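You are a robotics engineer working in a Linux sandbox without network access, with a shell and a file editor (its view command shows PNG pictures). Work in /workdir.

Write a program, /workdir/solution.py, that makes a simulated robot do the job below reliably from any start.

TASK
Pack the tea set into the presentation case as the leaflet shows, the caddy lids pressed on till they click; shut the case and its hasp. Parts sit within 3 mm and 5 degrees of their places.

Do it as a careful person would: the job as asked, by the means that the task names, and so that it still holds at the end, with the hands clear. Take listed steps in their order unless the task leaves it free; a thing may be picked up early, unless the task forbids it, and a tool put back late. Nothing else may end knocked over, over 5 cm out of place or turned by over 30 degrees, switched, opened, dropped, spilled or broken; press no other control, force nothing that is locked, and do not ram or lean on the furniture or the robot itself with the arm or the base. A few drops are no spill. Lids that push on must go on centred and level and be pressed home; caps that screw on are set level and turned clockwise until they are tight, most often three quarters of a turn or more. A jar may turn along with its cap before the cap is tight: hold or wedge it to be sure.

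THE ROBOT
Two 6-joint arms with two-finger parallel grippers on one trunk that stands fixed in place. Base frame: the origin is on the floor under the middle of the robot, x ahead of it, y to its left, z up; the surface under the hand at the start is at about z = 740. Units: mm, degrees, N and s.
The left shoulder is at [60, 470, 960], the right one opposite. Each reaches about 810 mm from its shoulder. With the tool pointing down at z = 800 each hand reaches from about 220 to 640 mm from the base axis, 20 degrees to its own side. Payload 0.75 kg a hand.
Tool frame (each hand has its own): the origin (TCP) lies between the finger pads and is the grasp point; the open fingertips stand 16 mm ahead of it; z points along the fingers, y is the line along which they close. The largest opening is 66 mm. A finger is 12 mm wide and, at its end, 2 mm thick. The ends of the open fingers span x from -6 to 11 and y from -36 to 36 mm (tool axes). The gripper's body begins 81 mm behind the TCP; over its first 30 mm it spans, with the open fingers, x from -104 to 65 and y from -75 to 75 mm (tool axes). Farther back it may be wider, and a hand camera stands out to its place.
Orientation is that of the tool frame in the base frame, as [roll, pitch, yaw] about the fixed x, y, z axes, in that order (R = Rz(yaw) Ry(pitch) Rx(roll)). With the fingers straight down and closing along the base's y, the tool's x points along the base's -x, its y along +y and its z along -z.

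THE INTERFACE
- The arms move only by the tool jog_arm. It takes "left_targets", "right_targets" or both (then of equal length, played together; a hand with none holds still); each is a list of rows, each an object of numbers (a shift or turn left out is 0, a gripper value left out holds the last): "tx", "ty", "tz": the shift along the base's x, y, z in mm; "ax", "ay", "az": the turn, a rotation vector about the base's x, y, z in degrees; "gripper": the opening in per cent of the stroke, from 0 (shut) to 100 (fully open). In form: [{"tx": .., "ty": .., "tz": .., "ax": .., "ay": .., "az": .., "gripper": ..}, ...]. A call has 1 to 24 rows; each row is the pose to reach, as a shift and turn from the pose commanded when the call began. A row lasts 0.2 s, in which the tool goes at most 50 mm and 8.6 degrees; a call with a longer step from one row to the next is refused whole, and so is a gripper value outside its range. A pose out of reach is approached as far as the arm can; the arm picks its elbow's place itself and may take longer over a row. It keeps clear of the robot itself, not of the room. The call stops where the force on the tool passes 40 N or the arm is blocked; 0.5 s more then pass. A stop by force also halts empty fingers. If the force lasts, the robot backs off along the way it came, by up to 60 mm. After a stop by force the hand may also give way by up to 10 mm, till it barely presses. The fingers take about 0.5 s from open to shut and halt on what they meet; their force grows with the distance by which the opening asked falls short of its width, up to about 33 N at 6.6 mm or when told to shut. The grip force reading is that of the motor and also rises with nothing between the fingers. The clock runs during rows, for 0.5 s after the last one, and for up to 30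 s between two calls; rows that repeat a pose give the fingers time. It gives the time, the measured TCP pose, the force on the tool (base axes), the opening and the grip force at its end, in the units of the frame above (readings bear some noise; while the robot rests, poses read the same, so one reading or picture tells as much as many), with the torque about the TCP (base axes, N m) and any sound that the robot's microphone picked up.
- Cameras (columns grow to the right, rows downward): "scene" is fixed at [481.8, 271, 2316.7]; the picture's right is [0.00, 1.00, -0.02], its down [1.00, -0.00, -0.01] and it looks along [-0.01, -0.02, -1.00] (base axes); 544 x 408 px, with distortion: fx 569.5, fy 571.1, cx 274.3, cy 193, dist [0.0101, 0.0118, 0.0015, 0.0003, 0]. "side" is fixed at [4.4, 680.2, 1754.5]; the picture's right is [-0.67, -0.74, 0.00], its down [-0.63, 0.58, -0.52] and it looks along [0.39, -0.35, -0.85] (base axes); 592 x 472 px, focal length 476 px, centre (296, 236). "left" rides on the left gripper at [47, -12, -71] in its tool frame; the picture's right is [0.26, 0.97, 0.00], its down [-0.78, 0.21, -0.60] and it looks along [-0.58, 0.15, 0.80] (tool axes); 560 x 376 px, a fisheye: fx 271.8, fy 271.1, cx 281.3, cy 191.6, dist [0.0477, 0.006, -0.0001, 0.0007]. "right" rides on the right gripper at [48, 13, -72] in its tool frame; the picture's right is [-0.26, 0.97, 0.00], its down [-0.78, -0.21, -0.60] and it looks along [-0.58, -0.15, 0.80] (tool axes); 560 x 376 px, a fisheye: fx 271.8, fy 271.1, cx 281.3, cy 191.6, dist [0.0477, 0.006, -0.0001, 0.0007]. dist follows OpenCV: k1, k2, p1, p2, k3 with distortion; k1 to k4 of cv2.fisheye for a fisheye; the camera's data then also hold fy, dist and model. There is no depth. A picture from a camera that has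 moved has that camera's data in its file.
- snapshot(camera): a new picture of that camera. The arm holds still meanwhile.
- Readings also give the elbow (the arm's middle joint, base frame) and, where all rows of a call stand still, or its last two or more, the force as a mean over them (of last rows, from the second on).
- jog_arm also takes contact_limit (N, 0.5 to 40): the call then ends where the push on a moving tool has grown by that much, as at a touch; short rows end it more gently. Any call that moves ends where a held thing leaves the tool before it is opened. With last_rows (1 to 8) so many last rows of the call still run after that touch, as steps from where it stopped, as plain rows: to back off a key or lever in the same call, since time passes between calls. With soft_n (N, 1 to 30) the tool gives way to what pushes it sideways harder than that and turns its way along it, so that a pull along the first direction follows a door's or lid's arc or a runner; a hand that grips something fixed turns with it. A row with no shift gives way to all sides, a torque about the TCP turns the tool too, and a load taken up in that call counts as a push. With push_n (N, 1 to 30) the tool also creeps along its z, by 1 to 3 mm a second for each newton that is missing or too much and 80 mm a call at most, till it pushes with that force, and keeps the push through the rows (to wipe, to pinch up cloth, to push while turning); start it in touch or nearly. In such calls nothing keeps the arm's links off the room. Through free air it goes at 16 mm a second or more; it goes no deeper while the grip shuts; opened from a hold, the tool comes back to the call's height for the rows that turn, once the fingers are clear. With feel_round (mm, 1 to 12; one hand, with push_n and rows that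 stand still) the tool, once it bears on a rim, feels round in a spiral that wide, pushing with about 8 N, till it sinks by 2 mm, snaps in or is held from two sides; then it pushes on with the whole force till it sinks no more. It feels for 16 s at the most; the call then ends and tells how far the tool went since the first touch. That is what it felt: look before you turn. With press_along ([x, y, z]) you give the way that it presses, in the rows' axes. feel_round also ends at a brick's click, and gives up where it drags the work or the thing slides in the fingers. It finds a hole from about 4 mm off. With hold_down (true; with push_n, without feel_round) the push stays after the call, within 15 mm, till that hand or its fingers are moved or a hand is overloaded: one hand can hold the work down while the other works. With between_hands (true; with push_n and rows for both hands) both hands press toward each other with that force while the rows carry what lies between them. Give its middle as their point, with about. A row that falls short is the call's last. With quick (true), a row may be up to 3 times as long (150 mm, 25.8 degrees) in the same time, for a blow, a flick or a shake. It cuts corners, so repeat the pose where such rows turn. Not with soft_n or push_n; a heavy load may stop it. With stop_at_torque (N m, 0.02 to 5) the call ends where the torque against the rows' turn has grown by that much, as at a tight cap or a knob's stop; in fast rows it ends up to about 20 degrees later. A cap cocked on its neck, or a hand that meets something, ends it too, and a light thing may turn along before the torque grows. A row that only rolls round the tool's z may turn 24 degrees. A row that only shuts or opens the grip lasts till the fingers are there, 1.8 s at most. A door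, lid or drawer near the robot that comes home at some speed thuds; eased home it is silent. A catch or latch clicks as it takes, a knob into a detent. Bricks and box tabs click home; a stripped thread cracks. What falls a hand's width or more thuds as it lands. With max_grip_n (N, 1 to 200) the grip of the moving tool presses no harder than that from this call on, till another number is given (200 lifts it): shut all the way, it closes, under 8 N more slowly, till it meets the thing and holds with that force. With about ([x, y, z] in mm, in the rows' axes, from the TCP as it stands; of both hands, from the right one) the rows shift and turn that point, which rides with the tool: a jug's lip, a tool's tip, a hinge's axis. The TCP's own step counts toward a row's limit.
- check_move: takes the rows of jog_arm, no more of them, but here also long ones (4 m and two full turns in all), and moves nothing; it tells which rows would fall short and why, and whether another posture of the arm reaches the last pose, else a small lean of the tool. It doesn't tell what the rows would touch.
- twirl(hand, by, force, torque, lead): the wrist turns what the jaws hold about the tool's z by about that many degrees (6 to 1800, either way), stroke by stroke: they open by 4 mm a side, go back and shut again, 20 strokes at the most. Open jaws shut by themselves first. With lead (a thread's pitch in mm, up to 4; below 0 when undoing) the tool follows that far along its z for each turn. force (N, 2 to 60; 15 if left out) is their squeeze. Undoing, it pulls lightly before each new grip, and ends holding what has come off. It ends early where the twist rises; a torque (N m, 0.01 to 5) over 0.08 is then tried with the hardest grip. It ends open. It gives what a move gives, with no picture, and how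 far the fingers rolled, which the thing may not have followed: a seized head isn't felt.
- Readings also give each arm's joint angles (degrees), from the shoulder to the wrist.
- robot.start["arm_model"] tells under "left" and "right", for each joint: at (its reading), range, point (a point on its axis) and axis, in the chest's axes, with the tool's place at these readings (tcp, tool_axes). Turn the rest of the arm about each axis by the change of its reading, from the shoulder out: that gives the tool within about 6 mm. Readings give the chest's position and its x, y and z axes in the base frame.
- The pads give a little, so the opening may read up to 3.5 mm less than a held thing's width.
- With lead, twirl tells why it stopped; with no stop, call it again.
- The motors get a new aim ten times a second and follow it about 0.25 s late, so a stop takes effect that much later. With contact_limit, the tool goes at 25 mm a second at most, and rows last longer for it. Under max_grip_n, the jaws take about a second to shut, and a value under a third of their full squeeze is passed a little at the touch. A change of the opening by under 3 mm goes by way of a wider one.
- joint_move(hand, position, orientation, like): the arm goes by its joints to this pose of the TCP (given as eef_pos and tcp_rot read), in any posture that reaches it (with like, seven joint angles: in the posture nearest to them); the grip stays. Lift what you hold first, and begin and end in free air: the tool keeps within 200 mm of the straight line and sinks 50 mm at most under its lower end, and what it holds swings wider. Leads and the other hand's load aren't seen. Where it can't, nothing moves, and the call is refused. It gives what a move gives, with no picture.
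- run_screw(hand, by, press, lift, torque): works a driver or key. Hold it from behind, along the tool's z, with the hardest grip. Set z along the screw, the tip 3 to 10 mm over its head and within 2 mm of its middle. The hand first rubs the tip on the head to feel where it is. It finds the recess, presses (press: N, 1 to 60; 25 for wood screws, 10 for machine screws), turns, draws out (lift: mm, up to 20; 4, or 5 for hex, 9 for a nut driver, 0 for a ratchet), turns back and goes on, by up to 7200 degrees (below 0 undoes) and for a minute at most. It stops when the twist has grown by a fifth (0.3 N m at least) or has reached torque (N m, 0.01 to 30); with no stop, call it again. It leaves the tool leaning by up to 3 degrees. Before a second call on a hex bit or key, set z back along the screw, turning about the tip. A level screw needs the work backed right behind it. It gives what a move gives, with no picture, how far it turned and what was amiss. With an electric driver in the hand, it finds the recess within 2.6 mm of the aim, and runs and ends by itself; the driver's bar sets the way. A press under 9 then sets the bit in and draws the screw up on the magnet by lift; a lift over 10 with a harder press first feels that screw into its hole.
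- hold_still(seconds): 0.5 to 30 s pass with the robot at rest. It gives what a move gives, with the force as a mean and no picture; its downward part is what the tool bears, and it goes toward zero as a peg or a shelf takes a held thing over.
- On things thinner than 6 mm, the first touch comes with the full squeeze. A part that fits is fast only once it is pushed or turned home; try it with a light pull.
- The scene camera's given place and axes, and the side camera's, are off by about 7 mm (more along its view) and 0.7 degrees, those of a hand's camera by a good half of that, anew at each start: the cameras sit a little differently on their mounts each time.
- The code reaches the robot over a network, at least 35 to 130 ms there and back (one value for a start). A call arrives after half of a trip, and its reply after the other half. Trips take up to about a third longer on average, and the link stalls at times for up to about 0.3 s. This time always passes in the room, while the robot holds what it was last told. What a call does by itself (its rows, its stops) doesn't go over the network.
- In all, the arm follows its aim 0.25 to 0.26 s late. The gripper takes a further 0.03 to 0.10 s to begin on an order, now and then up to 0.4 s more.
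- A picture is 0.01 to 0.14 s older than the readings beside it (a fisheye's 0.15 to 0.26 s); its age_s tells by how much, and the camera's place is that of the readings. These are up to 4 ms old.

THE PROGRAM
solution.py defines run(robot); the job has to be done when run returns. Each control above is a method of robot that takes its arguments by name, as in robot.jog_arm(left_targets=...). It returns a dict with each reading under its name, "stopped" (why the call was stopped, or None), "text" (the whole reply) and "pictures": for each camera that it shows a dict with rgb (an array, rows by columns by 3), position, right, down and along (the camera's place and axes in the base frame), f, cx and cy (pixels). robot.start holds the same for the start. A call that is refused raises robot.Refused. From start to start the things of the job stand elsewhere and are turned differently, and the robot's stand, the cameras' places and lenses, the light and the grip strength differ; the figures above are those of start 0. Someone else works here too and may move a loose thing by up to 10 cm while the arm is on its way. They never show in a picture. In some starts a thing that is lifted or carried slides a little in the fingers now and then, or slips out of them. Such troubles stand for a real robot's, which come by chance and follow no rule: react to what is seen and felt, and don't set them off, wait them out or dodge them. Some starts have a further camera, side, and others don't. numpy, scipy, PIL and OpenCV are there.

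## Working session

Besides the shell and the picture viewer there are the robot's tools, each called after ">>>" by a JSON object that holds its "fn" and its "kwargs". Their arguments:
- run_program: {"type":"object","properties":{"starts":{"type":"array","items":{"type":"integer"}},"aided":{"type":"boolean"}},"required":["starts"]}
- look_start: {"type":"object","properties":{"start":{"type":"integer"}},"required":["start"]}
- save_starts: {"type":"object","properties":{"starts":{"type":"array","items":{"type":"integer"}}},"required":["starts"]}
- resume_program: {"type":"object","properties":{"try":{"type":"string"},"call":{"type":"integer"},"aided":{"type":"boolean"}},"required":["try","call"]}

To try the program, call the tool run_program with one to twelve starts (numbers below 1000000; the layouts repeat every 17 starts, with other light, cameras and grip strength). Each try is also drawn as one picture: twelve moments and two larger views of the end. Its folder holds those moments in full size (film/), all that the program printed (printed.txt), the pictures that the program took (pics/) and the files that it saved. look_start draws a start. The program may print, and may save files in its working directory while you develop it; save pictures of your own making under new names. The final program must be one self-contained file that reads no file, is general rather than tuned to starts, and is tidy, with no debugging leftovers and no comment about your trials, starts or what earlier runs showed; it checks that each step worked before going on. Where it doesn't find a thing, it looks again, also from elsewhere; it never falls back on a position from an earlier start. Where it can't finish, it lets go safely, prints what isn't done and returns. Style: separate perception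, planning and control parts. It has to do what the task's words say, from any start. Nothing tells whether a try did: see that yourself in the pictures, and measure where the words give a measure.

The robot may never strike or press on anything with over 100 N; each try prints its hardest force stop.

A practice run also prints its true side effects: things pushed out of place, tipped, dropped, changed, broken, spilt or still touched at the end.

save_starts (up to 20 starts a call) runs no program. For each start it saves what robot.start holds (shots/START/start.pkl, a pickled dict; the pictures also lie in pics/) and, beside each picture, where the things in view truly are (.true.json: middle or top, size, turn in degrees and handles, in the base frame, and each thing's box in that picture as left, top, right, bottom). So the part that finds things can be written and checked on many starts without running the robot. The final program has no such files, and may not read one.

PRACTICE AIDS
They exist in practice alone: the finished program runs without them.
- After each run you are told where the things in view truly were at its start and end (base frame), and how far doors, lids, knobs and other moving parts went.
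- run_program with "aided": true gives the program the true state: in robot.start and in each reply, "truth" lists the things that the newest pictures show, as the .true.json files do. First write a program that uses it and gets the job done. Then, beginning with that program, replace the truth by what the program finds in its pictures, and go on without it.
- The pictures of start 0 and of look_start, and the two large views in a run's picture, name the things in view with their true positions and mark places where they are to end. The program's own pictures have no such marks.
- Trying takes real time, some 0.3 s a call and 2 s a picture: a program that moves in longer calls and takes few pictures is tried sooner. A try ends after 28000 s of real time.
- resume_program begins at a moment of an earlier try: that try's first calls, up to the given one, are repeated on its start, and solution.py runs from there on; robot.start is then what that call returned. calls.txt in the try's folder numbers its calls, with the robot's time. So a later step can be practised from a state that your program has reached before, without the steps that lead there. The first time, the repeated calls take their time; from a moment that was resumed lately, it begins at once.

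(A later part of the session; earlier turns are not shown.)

View /workdir/v/a.png

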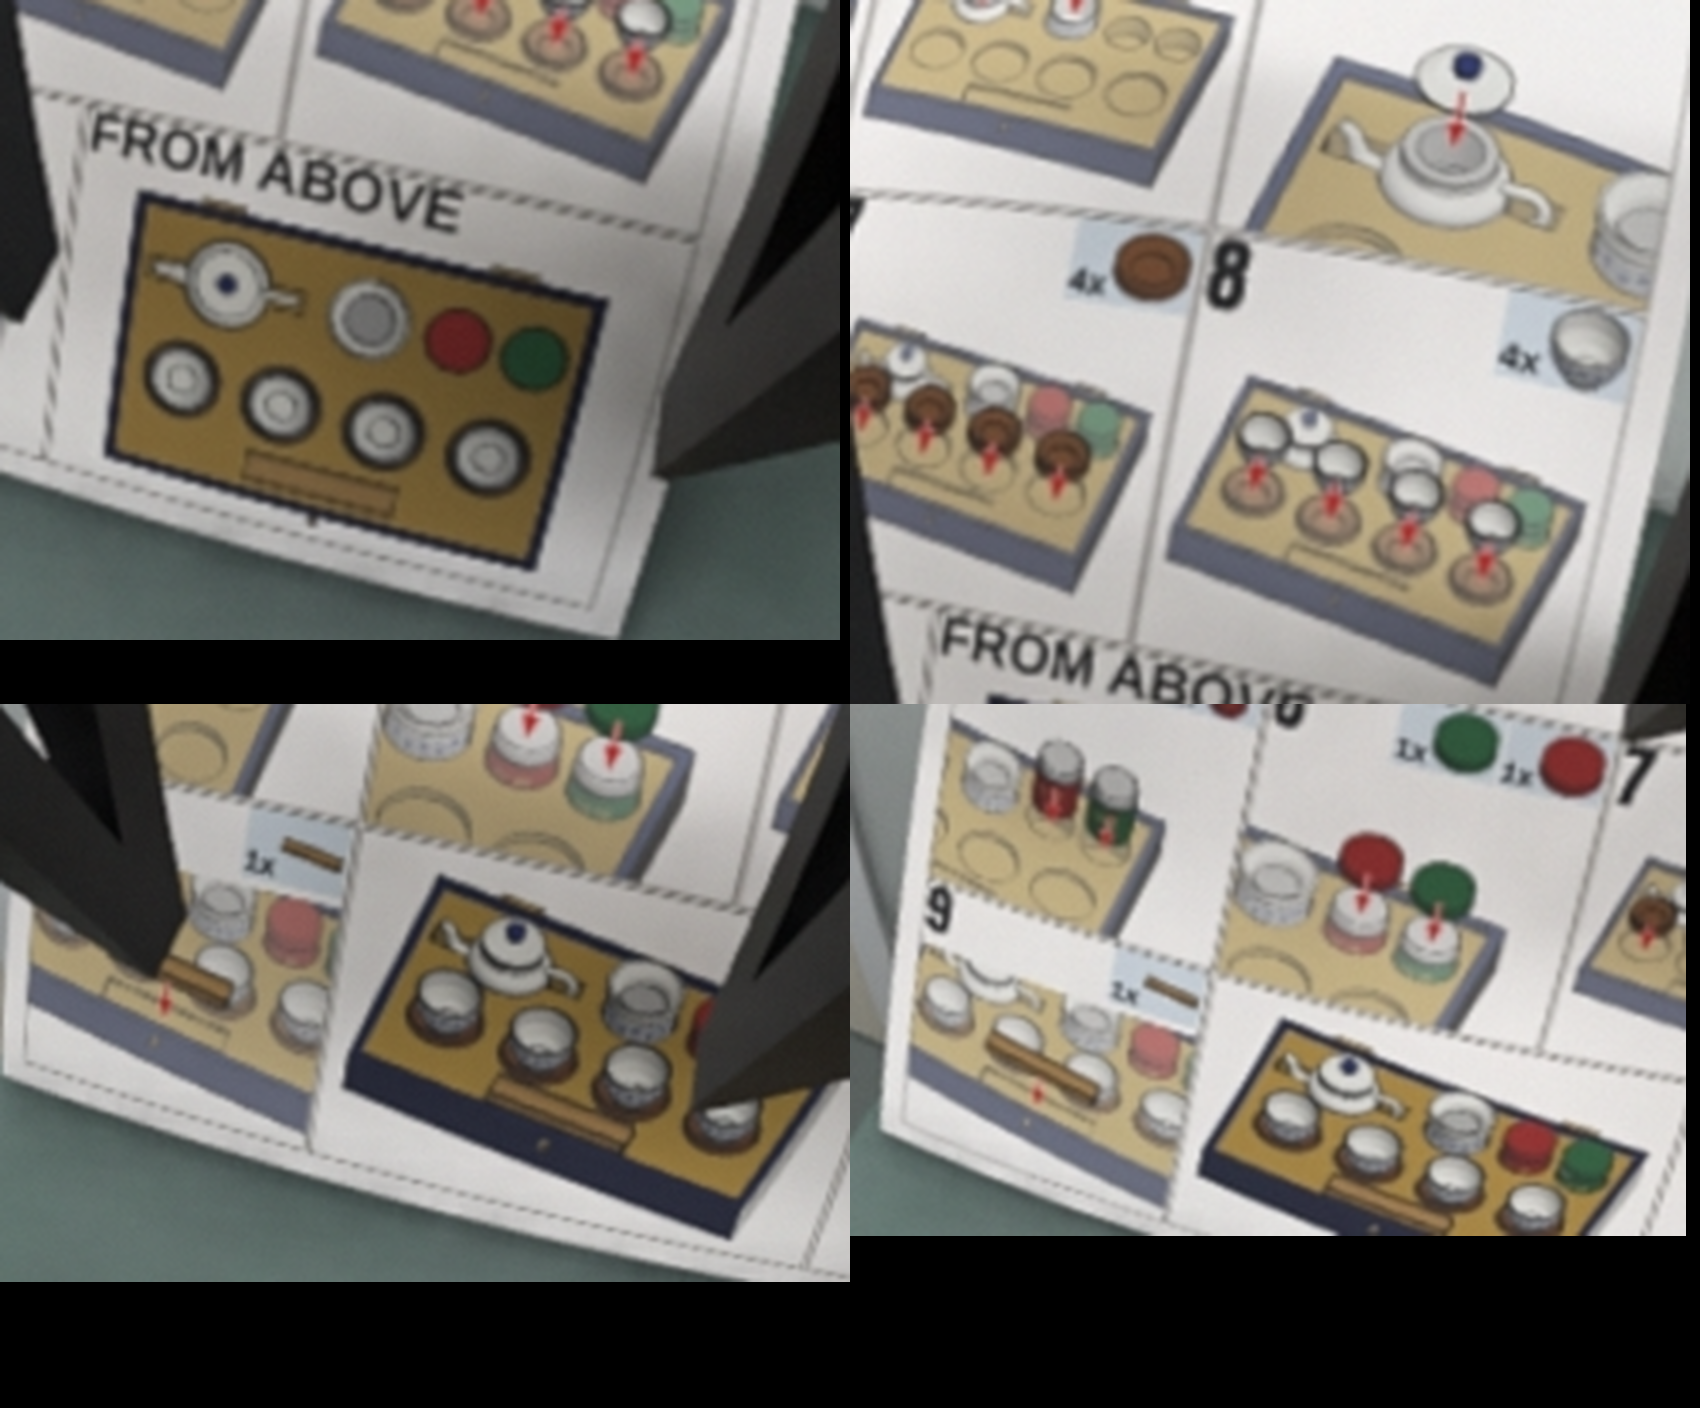

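```bash
mkdir -p /workdir/src /workdir/exp; cd /workdir; cat > src/a_base.py <<'EOF'
import math
import time

import cv2
import numpy as np
from scipy import ndimage
from scipy.spatial.transform import Rotation

cv2.setNumThreads(1)

# ======================================================================
# Geometry: poses are 4x4 matrices in mm; angles are degrees
# ======================================================================

UP = np.array([0.0, 0.0, 1.0])


def vec(*values):
    return np.array(values, float)


def unit(v):
    return v / (np.linalg.norm(v, axis=-1, keepdims=True) + 1e-12)


def norm(v):
    return float(np.linalg.norm(v))


def wrap(angle):
    return (angle + 180.0) % 360.0 - 180.0


def heading(v):
    return math.degrees(math.atan2(v[1], v[0]))


def bearing(angle):
    return vec(math.cos(math.radians(angle)), math.sin(math.radians(angle)), 0.0)


def angle_between(a, b):
    return math.degrees(math.atan2(norm(np.cross(a, b)), float(np.dot(a, b))))


def turn(rotvec):
    """Rotation matrix of a rotation vector in degrees."""
    return cv2.Rodrigues(np.radians(np.asarray(rotvec, float)))[0]


def turn_of(R):
    return Rotation.from_matrix(R).as_rotvec(degrees=True)


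def turn_z(angle):
    return turn([0.0, 0.0, angle])


def turn_onto(a, b):
    """The least rotation that takes direction a to direction b."""
    axis = np.cross(a, b)
    if norm(axis) < 1e-9:
        return np.eye(3) if np.dot(a, b) > 0 else turn(180 * unit(np.cross(a, a[[1, 2, 0]] + [0.1, 0, 0])))
    return turn(unit(axis) * angle_between(a, b))


def pose(p=(0.0, 0.0, 0.0), R=None):
    T = np.eye(4)
    T[:3, 3] = p
    if R is not None:
        T[:3, :3] = R
    return T


def inverse(T):
    return pose(-T[:3, :3].T @ T[:3, 3], T[:3, :3].T)


def apply(T, points):
    return np.asarray(points, float) @ T[:3, :3].T + T[:3, 3]


def shifted(T, shift):
    return pose(T[:3, 3] + shift, T[:3, :3])


def turned_about(T, point, R):
    return pose(point + R @ (T[:3, 3] - point), R @ T[:3, :3])


def difference(goal, T):
    """Shift and rotation vector, in the base's axes, that take T to goal."""
    return np.r_[goal[:3, 3] - T[:3, 3], turn_of(goal[:3, :3] @ T[:3, :3].T)]


def moved(T, step):
    return pose(T[:3, 3] + step[:3], turn(step[3:]) @ T[:3, :3])


def tool_axes(azimuth, lean=0.0, roll=0.0):
    """Tool pointing down, its fingers leaning toward the azimuth, then rolled about its own z."""
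    return turn_z(azimuth) @ turn([0.0, -lean, 0.0]) @ np.diag([-1.0, 1.0, -1.0]) @ turn_z(roll)


# ======================================================================
# Cameras
# ======================================================================

class Lens:
    """Maps between pixels and directions in a camera's own axes."""

    def __init__(self, picture):
        self.f = vec(picture['f'], picture.get('fy', picture['f']))
        self.c = vec(picture['cx'], picture['cy']) - 0.5
        self.fisheye = picture.get('model') == 'fisheye'
        self.k = np.r_[picture.get('dist', np.zeros(5)), np.zeros(5)][:5]
        self.height, self.width = picture['rgb'].shape[:2]

    def _bend(self, theta):
        t = theta * theta
        k = self.k
        return 1 + t * (k[0] + t * (k[1] + t * (k[2] + t * k[3])))

    def _distort(self, x, y):
        k1, k2, p1, p2, k3 = self.k
        r = np.minimum(x * x + y * y, 4.0)
        g = 1 + r * (k1 + r * (k2 + r * k3))
        return (x * g + 2 * p1 * x * y + p2 * (r + 2 * x * x),
                y * g + p1 * (r + 2 * y * y) + 2 * p2 * x * y)

    def project(self, P):
        x, y, z = P[..., 0], P[..., 1], P[..., 2]
        if self.fisheye:
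            r = np.hypot(x, y) + 1e-9
            theta = np.arctan2(r, z)
            s = theta * self._bend(theta) / r
            u, v = x * s, y * s
        else:
            z = np.maximum(z, 1.0)
            u, v = self._distort(x / z, y / z)
        return np.stack([u, v], -1) * self.f + self.c

    def rays(self, pixels):
        q = (np.asarray(pixels, float) - self.c) / self.f
        u, v = q[..., 0], q[..., 1]
        if self.fisheye:
            r = np.hypot(u, v) + 1e-9
            theta = r
            for _ in range(12):
                theta = r / self._bend(theta)
            s = np.sin(theta) / r
            return np.stack([u * s, v * s, np.cos(theta)], -1)
        x, y = u, v
        for _ in range(8):
            a, b = self._distort(x, y)
            x, y = x + u - a, y + v - b
        return unit(np.stack([x, y, np.ones_like(x)], -1))


def camera_pose(picture):
    axes = np.array([picture['right'], picture['down'], picture['along']], float).T
    return pose(picture['position'], Rotation.from_matrix(axes).as_matrix())


def read_pose(reading, side):
    R = Rotation.from_euler('xyz', reading[side + '_tcp_rot'], degrees=True).as_matrix()
    return pose(reading[side + '_eef_pos'], R)

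EOF
cat > exp/simple.py <<'EOF'
import pickle
LOG=[]
def keep(kind,o,**k):
    d={a:b for a,b in o.items() if a not in('text',)}; d['kind']=kind; d.update(k); LOG.append(d)
def dump(): pickle.dump(LOG,open('log.pkl','wb'))
SH={'left':vec(60,470,960),'right':vec(60,-470,960)}
class Simple:
    def __init__(s,robot,name):
        s.r=robot; s.n=name; s.last=robot.start; s.cmd=read_pose(robot.start,name)
    @property
    def T(s): return read_pose(s.last,s.n)
    def az(s,p): return heading(np.array(p)-SH[s.n])
    def go(s,T,grip=None,step=40,hold=0,quiet=False,**kw):
        while True:
            d=difference(T,s.cmd)
            n=max(1,int(np.ceil(max(norm(d[:3])/step,norm(d[3:])/8))))
            m=min(n,24-hold)
            rows=[dict(zip(['tx','ty','tz','ax','ay','az'],map(float,d*i/n))) for i in list(range(1,m+1))+[m]*hold]
            if grip is not None:
                for r in rows: r['gripper']=float(grip)
            o=s.r.jog_arm(**{s.n+'_targets':rows},**kw)
            s.cmd=moved(s.cmd,d*m/n); s.last=o
            keep('move',o,side=s.n,cmd=s.cmd.copy())
            if m==n or o['stopped']: break
        extra={k:v for k,v in o.items() if not k.startswith(('left_','right_','chest')) and k not in('text','pictures','truth','stopped','time_s') and 'allow a turn' not in k}
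        if not quiet: print('go',s.n,np.round(T[:3,3]),o['time_s'],o['stopped'],'err',np.round(difference(s.T,T),1),'F',o[s.n+'_force'],'gap',o[s.n+'_finger_gap'],o[s.n+'_finger_force'],extra or '')
        return o
    def snap(s,cam=None):
        o=s.r.snapshot(camera=cam or s.n); keep('snap',o,side=s.n,read=s.T,q=s.last[s.n+'_joint angles'],gap=s.last[s.n+'_finger_gap']); return o
def truth(robot,name):
    return [t for t in robot.start['truth'] if t['name']==name]
EOF
cat > exp/e1.py <<'EOF'
def run(robot):
    t0=time.time(); print('T0',t0)
    keep('start',robot.start)
    c=truth(robot,'presentation case')[0]; C=np.array(c['centre'])
    L=Simple(robot,'left'); R=Simple(robot,'right')
    L.go(pose([330,560,1060],tool_axes(0))); R.go(pose([330,-560,1060],tool_axes(0)))
    L.snap('scene'); L.snap('side')
    for A,sg in((L,1),(R,-1)):
        A.go(pose([330,sg*300,1030],tool_axes(0)))
        for dx,dy,z,lean,roll,g in [(-120,90,960,0,0,100),(-120,90,900,0,0,100),(-120,90,850,0,0,0),(-100,40,870,15,0,100),(-60,80,880,25,0,50),(-130,60,920,-10,30,100),(-130,130,880,0,-45,100),(-130,130,880,0,45,100),(-120,90,900,0,0,100)]:
            p=vec(C[0]+dx,C[1]*0.5+sg*dy,z)
            A.go(pose(p,tool_axes(A.az(p),lean,roll*sg)),grip=g,hold=3); A.snap()
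        A.go(pose([330,sg*200,1030],tool_axes(0)))
        A.go(pose([330,sg*560,1060],tool_axes(0)))
    dump(); print('T1',time.time(),time.time()-t0)
EOF
cat src/a_base.py exp/simple.py exp/e1.py > solution.py
```

```text
(no output)
```

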